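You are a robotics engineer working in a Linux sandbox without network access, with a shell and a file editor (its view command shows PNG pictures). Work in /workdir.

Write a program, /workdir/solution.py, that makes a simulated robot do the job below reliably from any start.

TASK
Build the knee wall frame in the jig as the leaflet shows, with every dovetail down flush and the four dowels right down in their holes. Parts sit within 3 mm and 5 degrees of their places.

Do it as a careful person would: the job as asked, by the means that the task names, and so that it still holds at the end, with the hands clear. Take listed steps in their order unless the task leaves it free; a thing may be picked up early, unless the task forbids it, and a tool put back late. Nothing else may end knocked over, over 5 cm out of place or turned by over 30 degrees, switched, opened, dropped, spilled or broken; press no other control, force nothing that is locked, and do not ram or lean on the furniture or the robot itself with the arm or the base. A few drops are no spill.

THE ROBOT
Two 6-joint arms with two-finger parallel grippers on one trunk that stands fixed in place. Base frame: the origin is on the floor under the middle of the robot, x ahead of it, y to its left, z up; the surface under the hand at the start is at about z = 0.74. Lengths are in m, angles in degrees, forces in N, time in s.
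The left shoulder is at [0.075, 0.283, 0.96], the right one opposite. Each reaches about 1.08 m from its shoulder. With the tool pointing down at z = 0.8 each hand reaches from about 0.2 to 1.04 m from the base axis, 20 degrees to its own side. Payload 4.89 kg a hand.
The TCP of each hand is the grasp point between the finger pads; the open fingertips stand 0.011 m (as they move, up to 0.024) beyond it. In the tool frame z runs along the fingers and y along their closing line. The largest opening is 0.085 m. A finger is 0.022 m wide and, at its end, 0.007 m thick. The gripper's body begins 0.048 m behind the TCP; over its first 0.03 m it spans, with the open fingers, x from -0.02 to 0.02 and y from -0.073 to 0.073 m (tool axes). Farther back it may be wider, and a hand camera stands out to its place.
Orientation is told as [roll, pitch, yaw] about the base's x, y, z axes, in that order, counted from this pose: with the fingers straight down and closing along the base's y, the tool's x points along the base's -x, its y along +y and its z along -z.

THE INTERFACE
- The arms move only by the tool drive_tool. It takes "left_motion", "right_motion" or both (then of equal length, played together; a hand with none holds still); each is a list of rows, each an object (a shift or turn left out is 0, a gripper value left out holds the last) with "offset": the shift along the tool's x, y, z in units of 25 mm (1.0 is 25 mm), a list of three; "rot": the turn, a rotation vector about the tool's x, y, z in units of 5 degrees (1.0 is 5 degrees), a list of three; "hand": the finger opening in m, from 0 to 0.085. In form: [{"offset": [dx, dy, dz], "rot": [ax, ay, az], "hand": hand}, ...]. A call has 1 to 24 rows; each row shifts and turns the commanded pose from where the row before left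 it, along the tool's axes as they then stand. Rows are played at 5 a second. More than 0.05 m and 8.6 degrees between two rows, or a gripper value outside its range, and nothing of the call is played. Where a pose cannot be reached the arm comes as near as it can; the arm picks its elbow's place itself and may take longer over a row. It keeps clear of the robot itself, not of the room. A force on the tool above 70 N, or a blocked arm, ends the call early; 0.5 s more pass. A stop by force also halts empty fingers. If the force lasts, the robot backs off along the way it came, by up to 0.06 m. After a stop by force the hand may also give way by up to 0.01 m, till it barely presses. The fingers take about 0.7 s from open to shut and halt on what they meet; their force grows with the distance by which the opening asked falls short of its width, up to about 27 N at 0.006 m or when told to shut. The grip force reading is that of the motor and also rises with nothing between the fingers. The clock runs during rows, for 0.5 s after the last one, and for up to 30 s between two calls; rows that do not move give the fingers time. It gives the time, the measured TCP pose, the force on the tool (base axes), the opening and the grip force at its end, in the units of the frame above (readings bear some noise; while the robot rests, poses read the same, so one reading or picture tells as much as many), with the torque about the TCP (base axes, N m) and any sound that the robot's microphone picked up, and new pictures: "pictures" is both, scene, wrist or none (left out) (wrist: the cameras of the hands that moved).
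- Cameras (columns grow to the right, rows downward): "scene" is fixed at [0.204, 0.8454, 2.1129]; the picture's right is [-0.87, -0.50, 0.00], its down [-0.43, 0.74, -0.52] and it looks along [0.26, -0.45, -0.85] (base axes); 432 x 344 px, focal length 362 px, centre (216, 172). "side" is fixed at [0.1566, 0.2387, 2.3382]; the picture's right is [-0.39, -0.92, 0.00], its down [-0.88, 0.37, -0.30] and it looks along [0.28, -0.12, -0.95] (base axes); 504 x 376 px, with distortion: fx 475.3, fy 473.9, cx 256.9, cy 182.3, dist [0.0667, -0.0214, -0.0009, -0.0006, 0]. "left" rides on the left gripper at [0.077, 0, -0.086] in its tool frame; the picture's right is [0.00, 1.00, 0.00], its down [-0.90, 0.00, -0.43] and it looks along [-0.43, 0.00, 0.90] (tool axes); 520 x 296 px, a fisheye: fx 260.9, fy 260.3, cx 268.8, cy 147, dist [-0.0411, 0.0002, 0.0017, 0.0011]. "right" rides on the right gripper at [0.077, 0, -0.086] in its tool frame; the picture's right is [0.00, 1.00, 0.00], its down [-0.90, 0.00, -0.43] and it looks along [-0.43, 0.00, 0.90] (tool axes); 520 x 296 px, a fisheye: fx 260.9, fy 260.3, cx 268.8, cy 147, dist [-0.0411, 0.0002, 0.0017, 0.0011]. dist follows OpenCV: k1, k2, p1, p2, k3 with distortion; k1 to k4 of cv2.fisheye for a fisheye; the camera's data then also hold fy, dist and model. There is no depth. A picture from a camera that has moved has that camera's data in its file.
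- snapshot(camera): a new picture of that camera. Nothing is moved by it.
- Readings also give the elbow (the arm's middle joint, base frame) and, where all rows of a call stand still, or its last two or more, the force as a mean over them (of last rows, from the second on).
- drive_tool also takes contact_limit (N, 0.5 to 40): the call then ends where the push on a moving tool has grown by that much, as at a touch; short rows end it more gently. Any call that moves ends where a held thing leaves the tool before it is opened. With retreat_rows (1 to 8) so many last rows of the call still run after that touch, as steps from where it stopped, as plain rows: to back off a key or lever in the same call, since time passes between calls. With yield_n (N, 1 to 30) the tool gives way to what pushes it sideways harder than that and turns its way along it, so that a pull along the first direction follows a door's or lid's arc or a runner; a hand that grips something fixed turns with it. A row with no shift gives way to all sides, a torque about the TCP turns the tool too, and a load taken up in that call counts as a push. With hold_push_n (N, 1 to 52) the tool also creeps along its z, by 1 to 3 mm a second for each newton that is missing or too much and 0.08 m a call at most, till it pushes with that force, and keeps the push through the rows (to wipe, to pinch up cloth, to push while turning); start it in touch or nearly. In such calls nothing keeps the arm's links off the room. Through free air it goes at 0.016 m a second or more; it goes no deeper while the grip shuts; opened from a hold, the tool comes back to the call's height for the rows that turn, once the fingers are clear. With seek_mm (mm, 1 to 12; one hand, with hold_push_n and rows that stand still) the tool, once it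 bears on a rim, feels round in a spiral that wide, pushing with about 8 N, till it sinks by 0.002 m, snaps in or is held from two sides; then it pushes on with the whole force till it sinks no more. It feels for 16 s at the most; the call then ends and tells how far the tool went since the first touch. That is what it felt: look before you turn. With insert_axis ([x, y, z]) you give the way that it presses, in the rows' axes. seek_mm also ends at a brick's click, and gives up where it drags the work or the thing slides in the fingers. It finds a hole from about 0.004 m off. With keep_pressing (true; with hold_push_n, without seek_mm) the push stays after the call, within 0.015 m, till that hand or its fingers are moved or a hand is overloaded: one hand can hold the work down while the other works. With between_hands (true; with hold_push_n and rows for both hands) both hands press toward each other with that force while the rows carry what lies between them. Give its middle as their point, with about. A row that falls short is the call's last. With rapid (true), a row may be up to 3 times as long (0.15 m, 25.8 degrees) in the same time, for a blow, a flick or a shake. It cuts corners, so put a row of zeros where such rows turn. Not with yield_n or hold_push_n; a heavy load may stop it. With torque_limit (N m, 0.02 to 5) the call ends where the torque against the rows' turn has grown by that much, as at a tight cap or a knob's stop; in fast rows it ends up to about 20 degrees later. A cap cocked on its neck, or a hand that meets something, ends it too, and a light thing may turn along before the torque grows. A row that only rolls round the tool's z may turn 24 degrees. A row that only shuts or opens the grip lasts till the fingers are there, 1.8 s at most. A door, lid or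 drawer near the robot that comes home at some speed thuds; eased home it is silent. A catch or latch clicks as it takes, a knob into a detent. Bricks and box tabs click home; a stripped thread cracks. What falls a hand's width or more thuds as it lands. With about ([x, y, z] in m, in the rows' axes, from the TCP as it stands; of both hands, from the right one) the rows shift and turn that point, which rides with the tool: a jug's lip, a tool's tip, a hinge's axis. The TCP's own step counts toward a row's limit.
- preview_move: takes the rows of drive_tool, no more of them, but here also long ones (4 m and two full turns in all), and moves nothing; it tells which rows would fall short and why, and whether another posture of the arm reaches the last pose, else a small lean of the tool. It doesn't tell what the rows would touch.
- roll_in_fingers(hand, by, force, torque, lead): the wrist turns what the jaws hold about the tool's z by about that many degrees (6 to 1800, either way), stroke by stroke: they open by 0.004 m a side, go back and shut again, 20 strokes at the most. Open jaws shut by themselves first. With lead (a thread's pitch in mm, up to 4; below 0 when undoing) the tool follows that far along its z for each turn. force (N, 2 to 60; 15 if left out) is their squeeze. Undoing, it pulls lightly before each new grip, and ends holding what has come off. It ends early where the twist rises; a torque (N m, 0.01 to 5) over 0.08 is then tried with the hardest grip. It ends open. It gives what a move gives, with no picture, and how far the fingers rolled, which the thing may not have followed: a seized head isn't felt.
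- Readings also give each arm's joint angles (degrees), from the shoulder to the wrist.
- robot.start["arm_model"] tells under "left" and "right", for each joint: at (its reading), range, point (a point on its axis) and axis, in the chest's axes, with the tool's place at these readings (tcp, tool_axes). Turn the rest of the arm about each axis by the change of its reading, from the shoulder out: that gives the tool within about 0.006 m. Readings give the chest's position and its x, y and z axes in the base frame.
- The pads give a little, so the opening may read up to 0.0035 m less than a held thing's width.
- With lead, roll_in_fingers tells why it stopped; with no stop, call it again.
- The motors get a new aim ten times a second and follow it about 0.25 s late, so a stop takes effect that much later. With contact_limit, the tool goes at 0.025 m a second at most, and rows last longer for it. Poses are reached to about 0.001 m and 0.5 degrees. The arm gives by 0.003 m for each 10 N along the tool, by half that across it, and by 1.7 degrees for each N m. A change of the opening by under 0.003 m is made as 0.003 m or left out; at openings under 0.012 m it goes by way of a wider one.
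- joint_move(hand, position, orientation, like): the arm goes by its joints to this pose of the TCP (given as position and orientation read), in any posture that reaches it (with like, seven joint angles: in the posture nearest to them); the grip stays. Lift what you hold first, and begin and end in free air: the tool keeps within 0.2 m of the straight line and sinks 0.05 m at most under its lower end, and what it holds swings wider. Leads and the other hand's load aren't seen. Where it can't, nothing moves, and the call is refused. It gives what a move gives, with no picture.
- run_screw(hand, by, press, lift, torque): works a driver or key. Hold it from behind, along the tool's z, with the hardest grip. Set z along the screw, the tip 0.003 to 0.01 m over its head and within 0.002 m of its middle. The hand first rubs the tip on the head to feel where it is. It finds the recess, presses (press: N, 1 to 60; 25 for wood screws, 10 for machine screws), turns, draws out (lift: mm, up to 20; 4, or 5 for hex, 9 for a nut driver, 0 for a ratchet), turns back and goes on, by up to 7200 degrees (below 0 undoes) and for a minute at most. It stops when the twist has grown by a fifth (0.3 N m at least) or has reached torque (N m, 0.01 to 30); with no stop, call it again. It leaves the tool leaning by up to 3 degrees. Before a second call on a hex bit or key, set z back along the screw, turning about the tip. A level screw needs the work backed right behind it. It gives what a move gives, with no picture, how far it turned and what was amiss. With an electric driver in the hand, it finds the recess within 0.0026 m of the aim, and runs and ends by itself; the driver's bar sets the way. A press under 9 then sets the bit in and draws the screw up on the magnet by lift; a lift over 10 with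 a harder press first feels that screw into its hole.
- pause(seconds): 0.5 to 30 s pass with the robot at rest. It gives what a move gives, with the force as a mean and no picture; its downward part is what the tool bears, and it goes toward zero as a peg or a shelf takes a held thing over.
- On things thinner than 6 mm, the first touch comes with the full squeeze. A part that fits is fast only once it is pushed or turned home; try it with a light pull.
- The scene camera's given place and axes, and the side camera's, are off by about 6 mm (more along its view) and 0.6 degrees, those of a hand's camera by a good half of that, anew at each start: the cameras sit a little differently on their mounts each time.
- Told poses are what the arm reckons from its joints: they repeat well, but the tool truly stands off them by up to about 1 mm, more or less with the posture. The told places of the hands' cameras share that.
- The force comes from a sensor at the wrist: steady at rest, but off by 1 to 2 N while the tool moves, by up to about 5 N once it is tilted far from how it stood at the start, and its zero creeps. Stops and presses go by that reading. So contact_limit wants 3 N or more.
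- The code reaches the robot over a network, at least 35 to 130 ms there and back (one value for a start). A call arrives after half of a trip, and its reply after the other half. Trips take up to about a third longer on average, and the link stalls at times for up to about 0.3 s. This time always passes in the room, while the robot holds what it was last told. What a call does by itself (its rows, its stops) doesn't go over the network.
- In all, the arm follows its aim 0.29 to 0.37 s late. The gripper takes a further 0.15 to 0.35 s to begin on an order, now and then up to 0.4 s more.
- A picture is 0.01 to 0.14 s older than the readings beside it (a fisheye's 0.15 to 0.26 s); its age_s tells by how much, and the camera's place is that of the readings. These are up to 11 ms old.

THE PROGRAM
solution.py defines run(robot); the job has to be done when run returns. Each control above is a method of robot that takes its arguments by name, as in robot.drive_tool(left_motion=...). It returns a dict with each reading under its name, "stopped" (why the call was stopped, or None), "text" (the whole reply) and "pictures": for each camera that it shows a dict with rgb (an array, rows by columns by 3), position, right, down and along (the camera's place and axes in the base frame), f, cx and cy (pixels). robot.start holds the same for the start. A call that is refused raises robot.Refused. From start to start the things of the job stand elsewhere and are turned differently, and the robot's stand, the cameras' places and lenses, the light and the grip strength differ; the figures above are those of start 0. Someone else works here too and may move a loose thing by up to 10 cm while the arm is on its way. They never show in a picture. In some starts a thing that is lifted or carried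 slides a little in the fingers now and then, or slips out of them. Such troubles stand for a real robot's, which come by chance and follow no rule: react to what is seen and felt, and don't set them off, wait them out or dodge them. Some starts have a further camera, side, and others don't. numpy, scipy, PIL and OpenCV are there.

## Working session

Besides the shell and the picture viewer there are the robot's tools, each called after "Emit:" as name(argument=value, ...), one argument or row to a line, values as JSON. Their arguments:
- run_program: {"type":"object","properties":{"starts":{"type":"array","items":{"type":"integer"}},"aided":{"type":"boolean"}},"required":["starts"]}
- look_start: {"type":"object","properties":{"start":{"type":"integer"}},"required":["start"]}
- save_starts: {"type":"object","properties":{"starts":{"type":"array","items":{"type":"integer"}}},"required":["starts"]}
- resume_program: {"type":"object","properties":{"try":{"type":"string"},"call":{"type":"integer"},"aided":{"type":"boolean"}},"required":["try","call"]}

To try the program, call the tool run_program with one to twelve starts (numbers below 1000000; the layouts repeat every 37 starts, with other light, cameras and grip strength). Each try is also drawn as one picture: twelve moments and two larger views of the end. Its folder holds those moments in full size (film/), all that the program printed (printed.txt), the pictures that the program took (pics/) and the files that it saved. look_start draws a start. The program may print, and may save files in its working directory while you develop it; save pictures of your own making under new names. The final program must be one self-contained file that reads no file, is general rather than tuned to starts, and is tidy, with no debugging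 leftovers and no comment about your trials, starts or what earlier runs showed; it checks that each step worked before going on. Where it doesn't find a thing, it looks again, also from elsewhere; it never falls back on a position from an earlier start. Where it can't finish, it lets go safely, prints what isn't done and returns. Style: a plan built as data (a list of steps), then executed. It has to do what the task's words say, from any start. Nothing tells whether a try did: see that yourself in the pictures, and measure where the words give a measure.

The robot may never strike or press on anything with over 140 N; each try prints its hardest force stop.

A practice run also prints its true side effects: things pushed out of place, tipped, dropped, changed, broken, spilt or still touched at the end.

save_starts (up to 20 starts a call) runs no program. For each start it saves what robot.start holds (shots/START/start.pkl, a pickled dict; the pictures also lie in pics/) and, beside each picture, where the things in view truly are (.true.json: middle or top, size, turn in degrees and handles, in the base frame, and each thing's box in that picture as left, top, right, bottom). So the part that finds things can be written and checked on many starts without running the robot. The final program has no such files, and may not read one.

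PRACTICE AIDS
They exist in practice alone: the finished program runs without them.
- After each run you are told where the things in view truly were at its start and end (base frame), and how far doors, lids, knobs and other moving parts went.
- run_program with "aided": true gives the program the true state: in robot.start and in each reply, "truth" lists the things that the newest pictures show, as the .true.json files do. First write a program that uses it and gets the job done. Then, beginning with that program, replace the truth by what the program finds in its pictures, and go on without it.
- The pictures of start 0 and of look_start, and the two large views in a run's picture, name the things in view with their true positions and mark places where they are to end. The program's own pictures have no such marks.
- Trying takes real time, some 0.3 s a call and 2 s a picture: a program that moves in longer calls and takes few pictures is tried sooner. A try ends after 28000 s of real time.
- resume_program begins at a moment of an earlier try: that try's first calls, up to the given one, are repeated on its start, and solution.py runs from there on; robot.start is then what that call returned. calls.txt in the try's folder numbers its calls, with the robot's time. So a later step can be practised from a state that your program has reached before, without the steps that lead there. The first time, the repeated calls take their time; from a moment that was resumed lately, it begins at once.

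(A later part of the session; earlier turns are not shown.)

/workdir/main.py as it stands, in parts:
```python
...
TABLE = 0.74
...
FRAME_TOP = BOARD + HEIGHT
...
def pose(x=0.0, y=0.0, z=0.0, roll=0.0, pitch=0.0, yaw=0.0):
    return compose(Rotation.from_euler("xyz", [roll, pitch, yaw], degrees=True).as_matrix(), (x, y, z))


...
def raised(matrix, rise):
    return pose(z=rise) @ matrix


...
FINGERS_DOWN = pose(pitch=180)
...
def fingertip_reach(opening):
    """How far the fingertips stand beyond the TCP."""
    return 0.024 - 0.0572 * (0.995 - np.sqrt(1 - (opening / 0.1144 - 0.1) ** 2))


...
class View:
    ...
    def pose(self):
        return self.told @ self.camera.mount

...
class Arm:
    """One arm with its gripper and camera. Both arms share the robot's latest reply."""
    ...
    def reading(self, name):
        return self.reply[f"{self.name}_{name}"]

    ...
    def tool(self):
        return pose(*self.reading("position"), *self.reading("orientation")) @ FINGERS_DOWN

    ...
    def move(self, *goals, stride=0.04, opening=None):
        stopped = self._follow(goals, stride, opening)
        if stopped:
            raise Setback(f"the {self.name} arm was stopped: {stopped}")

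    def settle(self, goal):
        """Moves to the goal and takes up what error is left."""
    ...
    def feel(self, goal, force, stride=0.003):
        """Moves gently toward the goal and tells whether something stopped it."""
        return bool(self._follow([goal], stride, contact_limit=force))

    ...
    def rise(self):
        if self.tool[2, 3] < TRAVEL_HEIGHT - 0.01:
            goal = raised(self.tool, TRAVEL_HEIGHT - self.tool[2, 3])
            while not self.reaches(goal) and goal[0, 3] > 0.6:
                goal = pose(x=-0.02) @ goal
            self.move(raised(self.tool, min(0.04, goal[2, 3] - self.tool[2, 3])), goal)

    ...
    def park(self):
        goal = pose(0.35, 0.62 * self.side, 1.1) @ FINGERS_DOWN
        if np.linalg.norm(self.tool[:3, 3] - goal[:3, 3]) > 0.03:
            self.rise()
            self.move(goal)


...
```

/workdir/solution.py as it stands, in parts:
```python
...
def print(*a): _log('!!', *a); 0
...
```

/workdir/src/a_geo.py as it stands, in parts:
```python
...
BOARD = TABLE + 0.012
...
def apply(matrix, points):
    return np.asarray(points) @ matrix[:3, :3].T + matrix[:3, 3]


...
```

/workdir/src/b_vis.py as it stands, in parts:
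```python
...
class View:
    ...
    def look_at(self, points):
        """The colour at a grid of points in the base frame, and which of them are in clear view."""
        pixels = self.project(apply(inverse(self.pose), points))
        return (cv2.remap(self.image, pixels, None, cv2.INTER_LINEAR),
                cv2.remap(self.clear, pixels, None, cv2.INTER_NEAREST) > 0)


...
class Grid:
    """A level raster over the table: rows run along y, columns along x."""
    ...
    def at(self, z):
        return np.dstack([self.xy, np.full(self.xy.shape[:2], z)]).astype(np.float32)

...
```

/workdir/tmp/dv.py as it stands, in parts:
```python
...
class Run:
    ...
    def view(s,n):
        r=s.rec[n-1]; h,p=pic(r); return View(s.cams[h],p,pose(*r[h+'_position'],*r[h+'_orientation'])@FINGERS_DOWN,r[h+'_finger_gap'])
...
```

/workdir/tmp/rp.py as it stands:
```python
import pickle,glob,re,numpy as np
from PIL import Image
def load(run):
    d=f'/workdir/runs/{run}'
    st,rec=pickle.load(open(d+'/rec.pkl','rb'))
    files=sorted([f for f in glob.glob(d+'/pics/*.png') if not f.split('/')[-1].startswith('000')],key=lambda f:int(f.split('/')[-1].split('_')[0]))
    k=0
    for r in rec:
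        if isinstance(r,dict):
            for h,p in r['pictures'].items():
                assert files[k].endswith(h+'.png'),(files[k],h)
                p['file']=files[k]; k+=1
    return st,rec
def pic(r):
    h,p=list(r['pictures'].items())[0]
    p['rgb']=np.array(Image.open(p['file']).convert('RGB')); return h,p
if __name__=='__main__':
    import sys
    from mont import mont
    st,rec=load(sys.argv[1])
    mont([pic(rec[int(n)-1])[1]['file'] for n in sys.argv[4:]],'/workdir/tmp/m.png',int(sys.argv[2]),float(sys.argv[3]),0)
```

View /workdir/tmp/m.png

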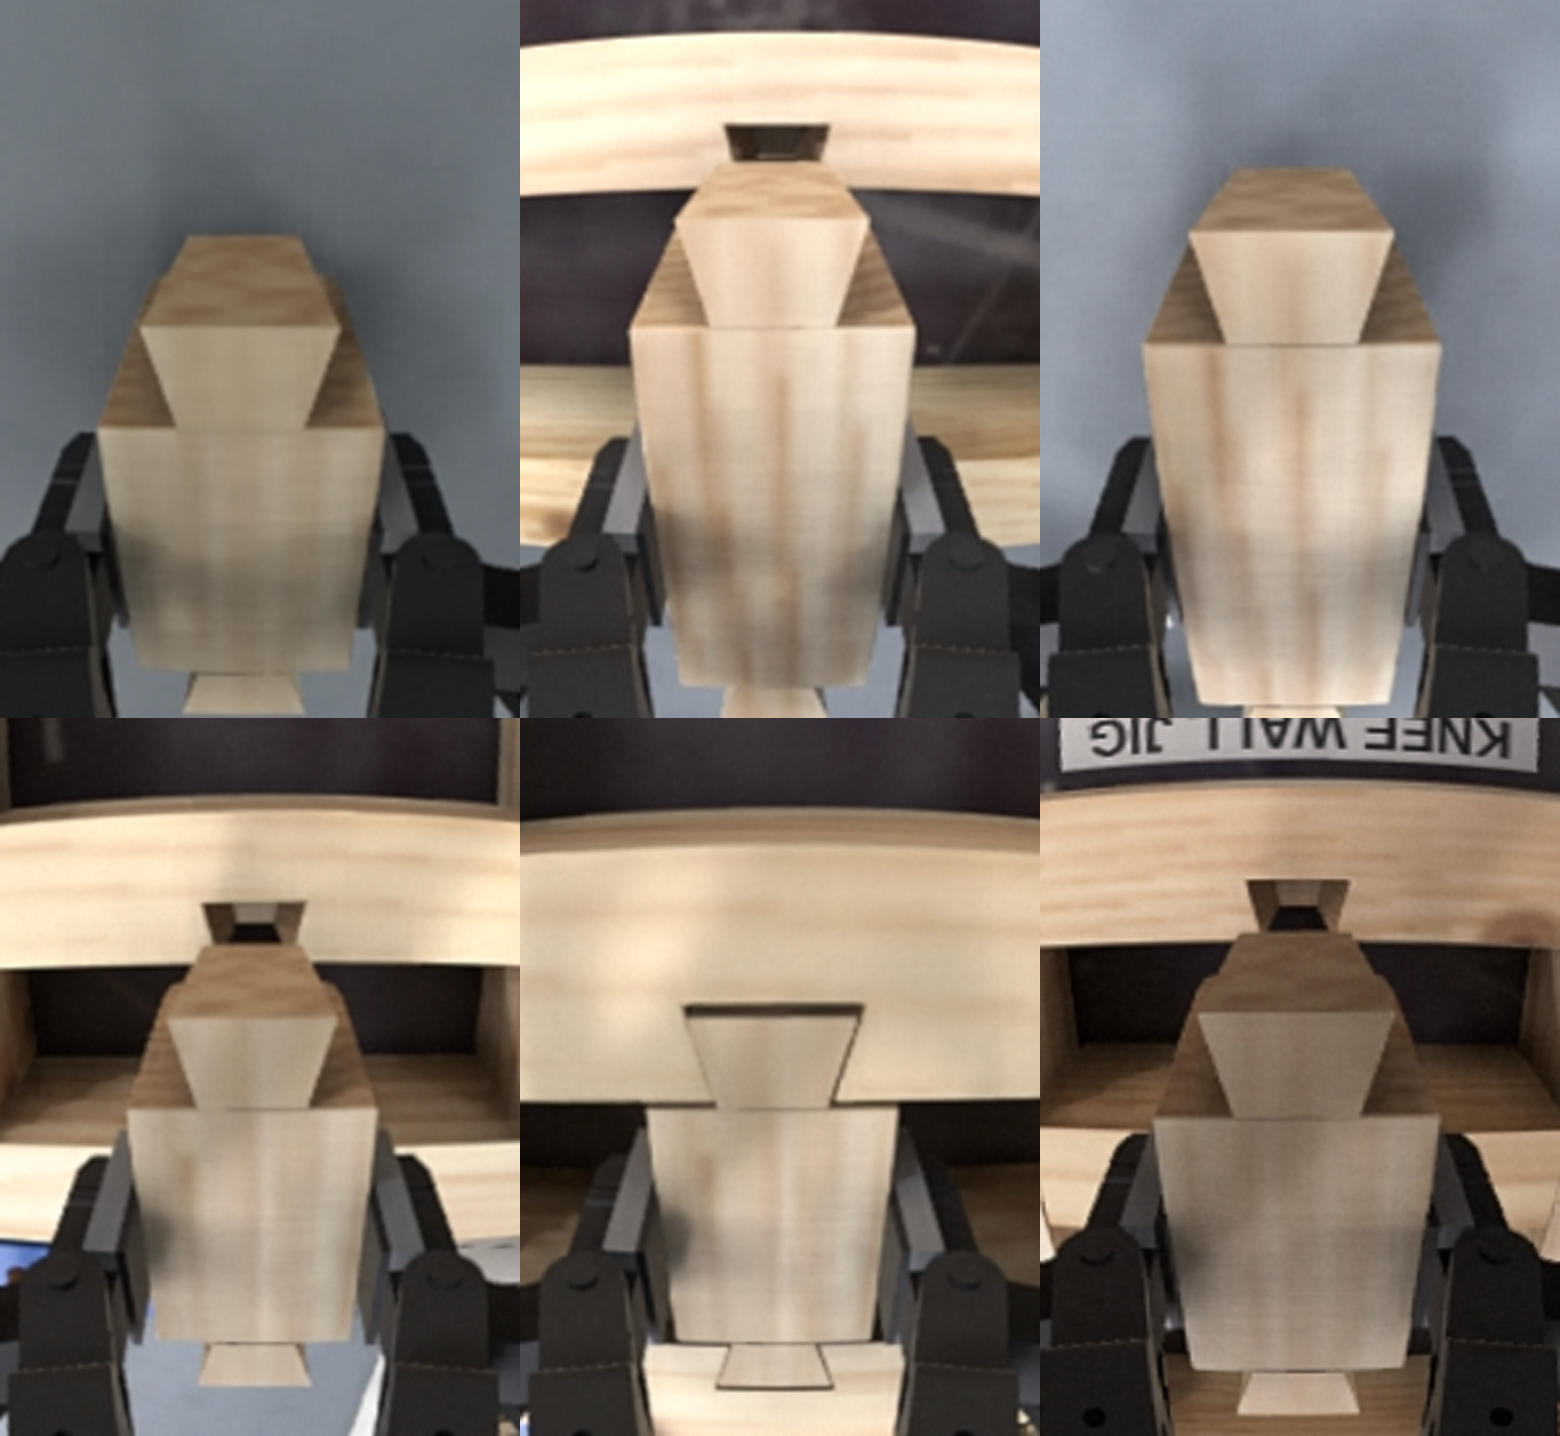

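```bash
cd /workdir && cat > tmp/exp_head.py <<'E'
def mkarms(robot):
    import pickle
    st=pickle.load(open('/workdir/shots/0/start.pkl','rb')) if 'arm_model' not in robot.start else robot.start
    reply=dict(robot.start)
    return [Arm(robot,n,reply) for n in ('right','left')]
E
cat main.py tmp/exp_head.py > solution.py; cat >> solution.py <<'E'
def run(robot):
    R,L=mkarms(robot)
    L.park(); R.rise(); op=0.02
    out=[]
    for g in (1,2.5,4,6,9,13,18,24):
        P=pose(0.575,0.182-g/1000-op/2-0.007,FRAME_TOP+0.03)@FINGERS_DOWN
        R.move(P,opening=op); R.settle(P)
        hit=R.feel(raised(P,-0.066),3.5)
        tip=R.tool[2,3]-fingertip_reach(op)
        out.append(f"g{g}:{(0.182-R.tool[1,3]-R.reading('finger_gap')/2)*1000:.1f} d{(FRAME_TOP-tip)*1000:.1f}{'*' if hit else ''}")
        R.move(P)
    print('y',*out); out=[]
    for g in (1,3,6,9):
        P=pose(0.575+0.069-g/1000-0.011,0.13,FRAME_TOP+0.03)@FINGERS_DOWN
        R.move(P,opening=op); R.settle(P)
        hit=R.feel(raised(P,-0.066),3.5)
        tip=R.tool[2,3]-fingertip_reach(op)
        out.append(f"g{g}:{(0.575+0.069-R.tool[0,3])*1000:.1f} d{(FRAME_TOP-tip)*1000:.1f}{'*' if hit else ''}")
        R.move(P)
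    print('x',*out); out=[]
    for op in (0,0.02,0.049,0.063,0.085):
        P=pose(0.575,-0.3,TABLE+0.04)@FINGERS_DOWN
        R.move(raised(R.tool,0.06 if op==0 else 0),raised(P,0.1 if op==0 else 0),P,opening=op); R.settle(P); R.feel(raised(P,-0.04),3.5)
        out.append(f"{op}: {(R.tool[2,3]-TABLE)*1000:.1f} vs {fingertip_reach(op)*1000:.1f}"); R.move(P)
    print(*out)
    print(robot.preview_move(right_motion=[{'offset':[0,0,0],'rot':[13,0,0]},{'offset':[0,0,0],'rot':[-26,0,0]}])['text'][:600])
E
```

```text
(no output)
```

Emit:
resume_program(
  try="008_start4",
  call=339,
  aided=true,
)

```text
start 4: the program ran to its end; ended at 887 s after 77 calls; force stops 0; side effects: none; picture: runs/009_start4/film.png
truly, at the start (base frame, m): wall plate middle [0.613, 0.416, 0.772], turned -174.0 degrees; wall plate middle [0.59, -0.205, 0.772], turned 1.0 degrees; end stud middle [0.527, 0.581, 0.772], turned -1.0 degrees; end stud middle [0.498, -0.274, 0.772], turned 0.0 degrees; jamb stud middle [0.524, 0.501, 0.772], turned 1.0 degrees; jamb stud middle [0.519, -0.356, 0.772], turned -1.0 degrees; hatch rail middle [0.598, 0.701, 0.772], turned -3.0 degrees; hatch rail middle [0.665, -0.424, 0.772], turned -4.0 degrees; dovetailed nogging middle [0.833, 0.685, 0.771], turned -102.0 degrees; dovetailed nogging middle [0.905, -0.274, 0.771], turned 132.0 degrees; jack stud middle [0.793, 0.528, 0.771], turned 169.0 degrees; jack stud middle [0.47, -0.461, 0.771], turned -66.0 degrees; locating dowel middle [0.845, 0.037, 0.777], turned -90.0 degrees; locating dowel middle [0.845, -0.008, 0.777], turned -90.0 degrees; locating dowel middle [0.845, -0.053, 0.777], turned -90.0 degrees; locating dowel middle [0.845, -0.098, 0.777],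 turned -90.0 degrees
truly, at the end (base frame, m): wall plate middle [0.394, 0.1, 0.784], turned -90.0 degrees; wall plate middle [0.756, 0.1, 0.784], turned 90.0 degrees; end stud middle [0.574, 0.321, 0.784], turned 0.0 degrees; end stud middle [0.576, -0.121, 0.784], turned 180.0 degrees; jamb stud middle [0.576, 0.201, 0.784], turned 0.0 degrees; jamb stud middle [0.575, -0.001, 0.784], turned 180.0 degrees; hatch rail middle [0.487, 0.099, 0.784], turned -90.0 degrees; hatch rail middle [0.664, 0.1, 0.784], turned 90.0 degrees; dovetailed nogging middle [0.575, 0.261, 0.783], turned 91.0 degrees; dovetailed nogging middle [0.575, -0.062, 0.783], turned 90.0 degrees; jack stud middle [0.71, 0.1, 0.783], turned 180.0 degrees; jack stud middle [0.44, 0.099, 0.783], turned 0.0 degrees; locating dowel middle [0.764, 0.261, 0.807], turned -90.0 degrees; locating dowel middle [0.386, 0.261, 0.807], turned -90.0 degrees; locating dowel middle [0.764, -0.061, 0.807], turned -90.0 degrees; locating dowel middle [0.386, -0.061, 0.807], turned -90.0 degrees
y g1:7.1 d1.6* g2.5:9.2 d6.0* g4:11.2 d6.3* g6:12.8 d9.1* g9:15.9 d38.8* g13:19.5 d41.1* g18:25.1 d43.9* g24:31.1 d47.2*
x g1:11.9 d38.6* g3:14.1 d53.2* g6:16.7 d60.7 g9:20.5 d61.3
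0: 24.0 vs 24.0 0.02: 24.0 vs 24.1 0.049: 21.2 vs 21.1 0.063: 18.1 vs 18.1 0.085: 11.0 vs 10.9
every row is in reach
```

```bash
cd /workdir && python3 - <<'E'
exec(open('/workdir/tmp/dv.py').read())
r=Run('008_start11')
V=[r.view(n) for n in r.n[:22]]
def comp(P,hx,hy,res):
    g=Grid((0,0),(hx,hy),res); pts=apply(P,g.at(0)).astype(np.float32)
    S=[np.where(s[...,None],c,np.nan) for c,s in (v.look_at(pts) for v in V)]
    im=np.clip(np.nan_to_num(np.nanmedian(S,axis=0))*125,0,255).astype(np.uint8)
    for k in range(-20,21):
        c=int(round((k*0.05+hx)/res)); rr=int(round((k*0.05+hy)/res))
        if 0<=c<im.shape[1]: im[::4,c]=(255,0,0)
        if 0<=rr<im.shape[0]: im[rr,::4]=(255,0,0)
    return im[::-1]
import warnings; warnings.simplefilter('ignore')
A=comp(r.jig@pose(0.05,0,BOARD-FRAME_TOP),0.35,0.35,0.001); B=comp(r.jig@pose(0.25,-0.15,0.772-FRAME_TOP),0.075,0.175,0.0005); C=comp(r.jig@pose(0.2,0,TABLE-FRAME_TOP),0.7,1.05,0.003)
Image.fromarray(np.hstack([A[:700],B[:700],C[:700]])).save('/workdir/tmp/m.png')
E
```

```text
(no output)
```

View /workdir/tmp/m.png

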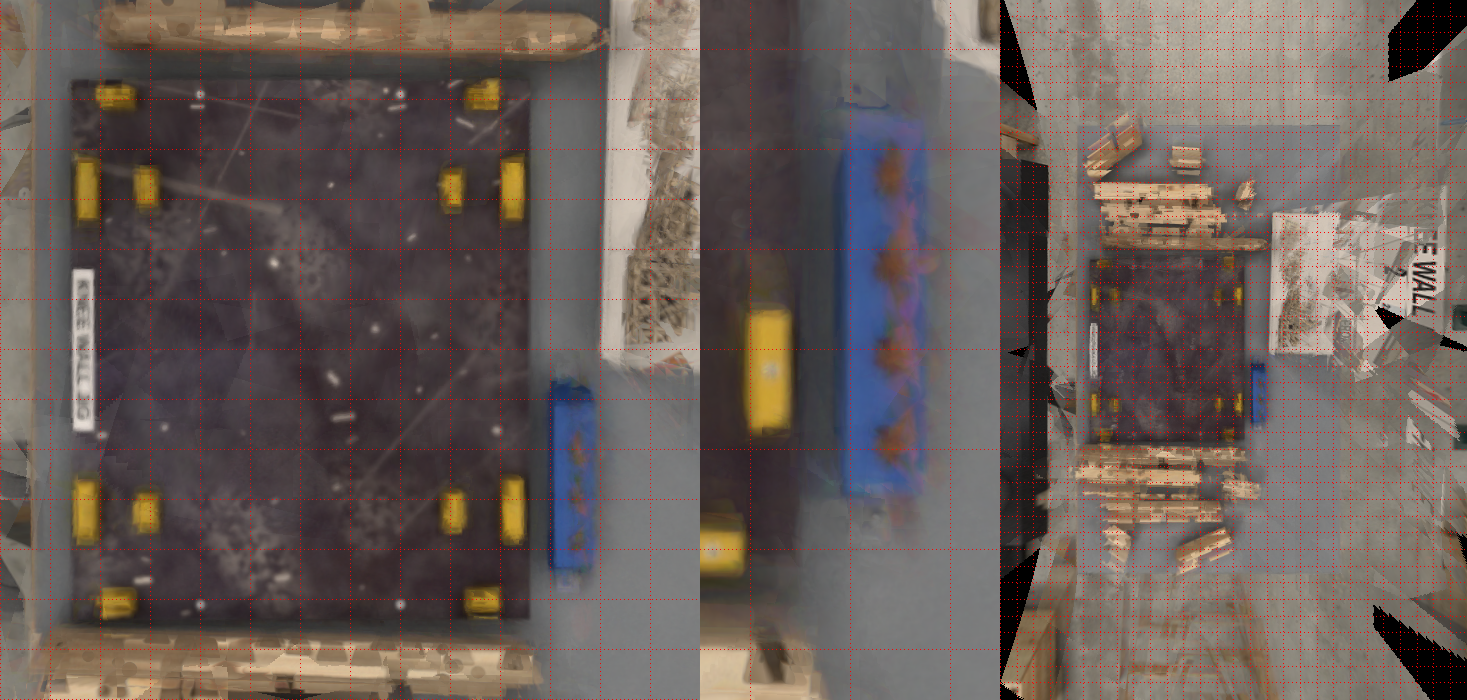

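```bash
cd /workdir && cat mk.sh && wc -l src/*.py && cat src/a_geo.py
```

```text
#!/bin/bash
cd /workdir; cat src/a_geo.py src/b_vis.py src/c_arm.py src/d_job.py > main.py
if [ "$1" = final ]; then cp main.py solution.py; else cat main.py src/devtail.py > solution.py; fi
python3 -m py_compile solution.py && wc -l main.py
  270 src/a_geo.py
  342 src/b_vis.py
  140 src/c_arm.py
  296 src/d_job.py
   54 src/devtail.py
   28 src/stat.py
 1130 total
"""Builds the dovetailed knee wall frame in its jig and sets its four dowels.

Everything is found and measured with the two hand cameras, by fitting the known shapes of the
things to the edges in the pictures. Poses are 4 x 4 matrices, lengths are in m and angles in
degrees. A thing's origin is the middle of its top, with x along it and z up.
"""
from dataclasses import dataclass
from itertools import product

import cv2
import numpy as np
from scipy.spatial.transform import Rotation

TABLE = 0.74
WIDTH, HEIGHT, TAIL = 0.038, 0.063, 0.0145
BOARD = TABLE + 0.012
FRAME_TOP = BOARD + HEIGHT
DOWEL_RADIUS, DOWEL_LENGTH, DOWEL_CHAMFER = 0.006, 0.065, 0.002
HOLE_RADIUS, HOLE_DEPTH = 0.0064, 0.040
RACKED_DOWEL_TOP = TABLE + 0.070
WIDE_OPEN = 0.085
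TRAVEL_HEIGHT = TABLE + 0.19
LOOK_BACK = 0.14
ATTEMPTS = 6
HAND_BOXES = [((-0.012, -0.035, -0.04), (0.012, 0.035, 0.024)), ((-0.02, -0.07, -0.08), (0.02, 0.07, -0.04)),
              ((-0.045, -0.045, -0.25), (0.045, 0.045, -0.08)), ((0.045, -0.03, -0.12), (0.1, 0.03, -0.07))]
HAND_POINTS = np.array([point for low, high in HAND_BOXES for point in product(*np.linspace(low, high, 5).T)])


# ---------------------------------------------------------------- poses

def pose(x=0.0, y=0.0, z=0.0, roll=0.0, pitch=0.0, yaw=0.0):
    return compose(Rotation.from_euler("xyz", [roll, pitch, yaw], degrees=True).as_matrix(), (x, y, z))


def compose(rotation, position):
    matrix = np.eye(4)
    matrix[:3, :3], matrix[:3, 3] = rotation, position
    return matrix


def twisted(twist):
    """The pose for a shift (three values) and a rotation vector in degrees (three more)."""
    return compose(cv2.Rodrigues(np.radians(twist[3:]))[0], twist[:3])


def twist_between(start, end):
    step = inverse(start) @ end
    return np.r_[step[:3, 3], Rotation.from_matrix(step[:3, :3]).as_rotvec(degrees=True)]


def inverse(matrix):
    return compose(matrix[:3, :3].T, -matrix[:3, :3].T @ matrix[:3, 3])


def apply(matrix, points):
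    return np.asarray(points) @ matrix[:3, :3].T + matrix[:3, 3]


def raised(matrix, rise):
    return pose(z=rise) @ matrix


def unit(vectors):
    return vectors / (np.linalg.norm(vectors, axis=-1, keepdims=True) + 1e-12)


def ramp(values, low, high):
    return np.clip((values - low) / (high - low), 0, 1)


def wrap(angle):
    return (angle + 180) % 360 - 180


def heading(matrix):
    return np.degrees(np.arctan2(matrix[1, 0], matrix[0, 0]))


FINGERS_DOWN = pose(pitch=180)


# ---------------------------------------------------------------- shapes

@dataclass
class Edges:
    """Points on a thing's edges as one camera sees them, in the thing's own frame."""
    points: np.ndarray
    along: np.ndarray
    outward: np.ndarray
    weight: np.ndarray
    crosswise: np.ndarray


def trace(corners, spacing=0.003):
    """Points and directions along a closed outline that runs anticlockwise round the material."""
    points, along = [], []
    for start, end in zip(corners, np.roll(corners, -1, axis=0)):
        length = np.linalg.norm(end - start)
        count = max(1, int((length - 0.003) / spacing))
        margin = min(0.0015 / length, 0.4)
        share = margin + (np.arange(count) + 0.5) / count * (1 - 2 * margin)
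        points.append(start + share[:, None] * (end - start))
        along.append(np.tile((end - start) / length, (count, 1)))
    points, along = (np.pad(np.vstack(rows), ((0, 0), (0, 1))) for rows in (points, along))
    return points, along, np.cross(along, [0, 0, 1])


class Timber:
    """A member of the frame; sockets are given as (place along it, side)."""
    colour, contrast = (1, 0, 0), 0.10
    width, height, opening, push = WIDTH, HEIGHT, 0.049, 11

    def __init__(self, name, body, sockets=(), tails=True):
        self.name, self.body, self.sockets, self.tails = name, body, sockets, tails
        self.symmetries = (0,) if sockets else (0, 180)
        self.length = body + 2 * TAIL * tails
        self.points, self.along, self.outward = trace(np.vstack([self._half(1), -self._half(-1)]))
        self.crosswise = np.abs(self.points[:, 1]) < WIDTH / 2 - 1e-4

    def _half(self, side):
        end, face, floor = self.body / 2, WIDTH / 2, WIDTH / 2 - 0.0153
        corners = [(end, face)]
        for x in sorted((x * side for x, s in self.sockets if s == side), reverse=True):
            corners += [(x + 0.0087, face), (x + 0.0127, floor), (x - 0.0127, floor), (x - 0.0087, face)]
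        corners.append((-end, face))
        if self.tails:
            corners += [(-end, 0.008), (-end - TAIL, 0.012), (-end - TAIL, -0.012), (-end, -0.008)]
        return np.array(corners)

    def edges(self, eye):
        """The top's outline. Where a side shows beyond it the edge is weaker and counts less."""
        sight = eye - self.points
        side_angle = HEIGHT * np.sum(sight * self.outward, axis=1) / np.sum(sight ** 2, axis=1)
        weight = np.select([side_angle < 0.003, side_angle < 0.014], [1.0, 0.05], 0.4)
        return Edges(self.points, self.along, self.outward, weight, self.crosswise)

    @staticmethod
    def grasp(tilt):
        return pose(z=-0.012 * np.cos(np.radians(tilt)) ** 2, pitch=tilt) @ FINGERS_DOWN


class Jig:
    """The twelve chamfered stops; the origin is the middle of the finished frame's top."""
    colour, contrast = (1, 0, -1), 0.15
    stops = [(a * x, b * y, wide, long) for a in (1, -1) for b in (1, -1) for x, y, wide, long in
             [(0.2106, 0.160, 0.02, 0.06), (0.1514, 0.161, 0.02, 0.036), (0.181, 0.2507, 0.032, 0.02)]]
    profile = np.array([(0.0, -0.063), (0.0, -0.049), (0.0035, -0.041)])

    def __init__(self):
        square = np.array([(1, 1), (-1, 1), (-1, -1), (1, -1)]) / 2
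        self.outlines = [square * (wide, long) + (x, y) for x, y, wide, long in self.stops]
        self.points, self.along, self.outward = map(np.vstack, zip(*map(trace, self.outlines)))

    def edges(self, eye):
        rings = np.array([self.points - inset * self.outward + (0, 0, z) for inset, z in self.profile])
        sight = rings - eye
        outermost = np.argmax(np.sum(sight * self.outward, axis=2) / -sight[..., 2], axis=0)
        points = rings[outermost, np.arange(len(outermost))]
        return Edges(points, self.along, self.outward, np.where(outermost, 1.0, 0.1), self.along[:, 0] != 0)


class Dowel:
    """The silhouette of a dowel between two depths below its top."""
    name, colour, contrast = "dowel", None, 0.08
    length = width = 2 * DOWEL_RADIUS
    height, opening, push = DOWEL_LENGTH, 0.028, 7
    symmetries = (0, 25, -25, 50, -50)

    def __init__(self, covered, exposed):
        self.covered, self.exposed = covered, exposed

    def edges(self, eye):
        toward = np.arctan2(eye[1], eye[0])
        depth = np.arange(self.covered + 0.004, self.exposed - 0.003, 0.002)
        graze = np.arccos(DOWEL_RADIUS / max(np.hypot(eye[0], eye[1]), DOWEL_RADIUS))
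        arc = np.linspace(-1, 1, 9)
        runs = [(toward + graze + 0 * depth, depth, False), (toward - graze + 0 * depth, depth, False),
                (toward + np.pi + arc, 0 * arc + DOWEL_CHAMFER, True)]
        if self.exposed >= DOWEL_LENGTH:
            runs.append((toward + arc, 0 * arc + DOWEL_LENGTH - DOWEL_CHAMFER, True))
        angle, depth = (np.concatenate([run[k] for run in runs]) for k in (0, 1))
        end = np.concatenate([np.full(len(run[0]), run[2]) for run in runs])
        radial = np.c_[np.cos(angle), np.sin(angle), 0 * angle]
        along = np.where(end[:, None], np.cross([0, 0, 1], radial), [0, 0, 1])
        return Edges(radial * DOWEL_RADIUS - np.outer(depth, [0, 0, 1]), along, radial, np.where(end, 1, 0.3), end)

    @staticmethod
    def grasp(tilt):
        """So shallow that the fingertips clear the frame when the dowel is right down."""
        depth = 0.0225 - 0.010 * np.cos(np.radians(tilt)) - 0.011 * abs(np.sin(np.radians(tilt)))
        return pose(z=-depth, pitch=tilt) @ FINGERS_DOWN @ pose(z=-0.014)


class Hole:
    """The mouth of a dowel hole."""
    colour, contrast = (-1, 0, 0), 0.15

    def edges(self, eye):
        angle = np.linspace(0, 2 * np.pi, 24, endpoint=False)
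        radial = np.c_[np.cos(angle), np.sin(angle), 0 * angle]
        return Edges(radial * HOLE_RADIUS, np.cross([0, 0, 1], radial), radial, np.ones(24), np.arange(24) % 2 > 0)


class Leaflet:
    """The front of the leaflet, an A3 tent card; the origin is the middle of its lower edge."""
    colour, contrast = (0, 0, 1), 0.08
    half_width, half_depth, height = 0.21, 0.097, 0.28

    def edges(self, eye):
        slope = np.array([self.half_depth, 0, self.height])
        runs = [((0, -self.half_width, 0.005), (0, 2 * self.half_width, 0), (-1, 0, 0)),
                ((0, self.half_width, 0), 0.7 * slope, (0, 1, 0)), ((0, -self.half_width, 0), 0.7 * slope, (0, -1, 0))]
        share = np.linspace(0.05, 0.95, 20)
        points = np.vstack([start + np.outer(share, run) for start, run, _ in runs])
        along, outward = (np.repeat([run[k] for run in runs], len(share), axis=0) for k in (1, 2))
        return Edges(points, unit(along), outward, np.ones(len(points)), outward[:, 1] != 0)

    def contains(self, points, margin):
        x, y, z = points.T
        within_slopes = np.abs(x - self.half_depth) < self.half_depth * (1 - z / self.height) + margin
        return np.any(within_slopes & (np.abs(y) < self.half_width + margin))


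PLATE = Timber("wall plate", 0.480, [(x, 1) for x in (-0.221, -0.101, 0, 0.101, 0.221)], tails=False)
END_STUD = Timber("end stud", 0.323, [(0, 1)])
JAMB_STUD = Timber("jamb stud", 0.323, [(0, 1), (-0.088, -1), (0.088, -1)])
HATCH_RAIL = Timber("hatch rail", 0.163, [(0, 1)])
NOGGING = Timber("nogging", 0.081)
JACK_STUD = Timber("jack stud", 0.054)
TIMBERS = (PLATE, END_STUD, JAMB_STUD, HATCH_RAIL, NOGGING, JACK_STUD)
DOWEL, RACKED_DOWEL, SET_DOWEL = Dowel(0.03, DOWEL_LENGTH), Dowel(0, 0.038), Dowel(0, DOWEL_LENGTH - HOLE_DEPTH)
JIG, HOLE, LEAFLET = Jig(), Hole(), Leaflet()


@dataclass(eq=False)
class Thing:
    """A shape at a pose. Slack is how far a fit may move it, as a twist in its own frame."""
    shape: object
    pose: np.ndarray
    slack: tuple = (0.02, 0.02, 1e-5, 0.01, 0.01, 10)
    support: tuple = (0.0, 0.0)


# ---------------------------------------------------------------- the plan

@dataclass(eq=False)
class Step:
    """One part to set, with its place relative to the middle of the frame's top."""
    shape: object
    x: float
    y: float
    yaw: float = 0.0

    def __str__(self):
        return f"{self.shape.name} at ({self.x:+.3f}, {self.y:+.3f}) in the jig"


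def build_plan():
    """The leaflet's order. A timber's sockets (the jamb's single one) face its own +y."""
    return [
        Step(PLATE, 0.181, 0, 90), Step(PLATE, -0.181, 0, -90),
        Step(END_STUD, 0, -0.221, 0), Step(END_STUD, 0, 0.221, 180),
        Step(JAMB_STUD, 0, -0.101, 180), Step(JAMB_STUD, 0, 0.101, 0),
        Step(NOGGING, 0, -0.161, 90), Step(NOGGING, 0, 0.161, 90),
        Step(HATCH_RAIL, 0.088, 0, -90), Step(HATCH_RAIL, -0.088, 0, 90),
        Step(JACK_STUD, 0.1345, 0, 0), Step(JACK_STUD, -0.1345, 0, 0),
        Step(DOWEL, -0.1882, -0.161), Step(DOWEL, 0.1882, -0.161),
        Step(DOWEL, 0.1882, 0.161), Step(DOWEL, -0.1882, 0.161),
    ]
```

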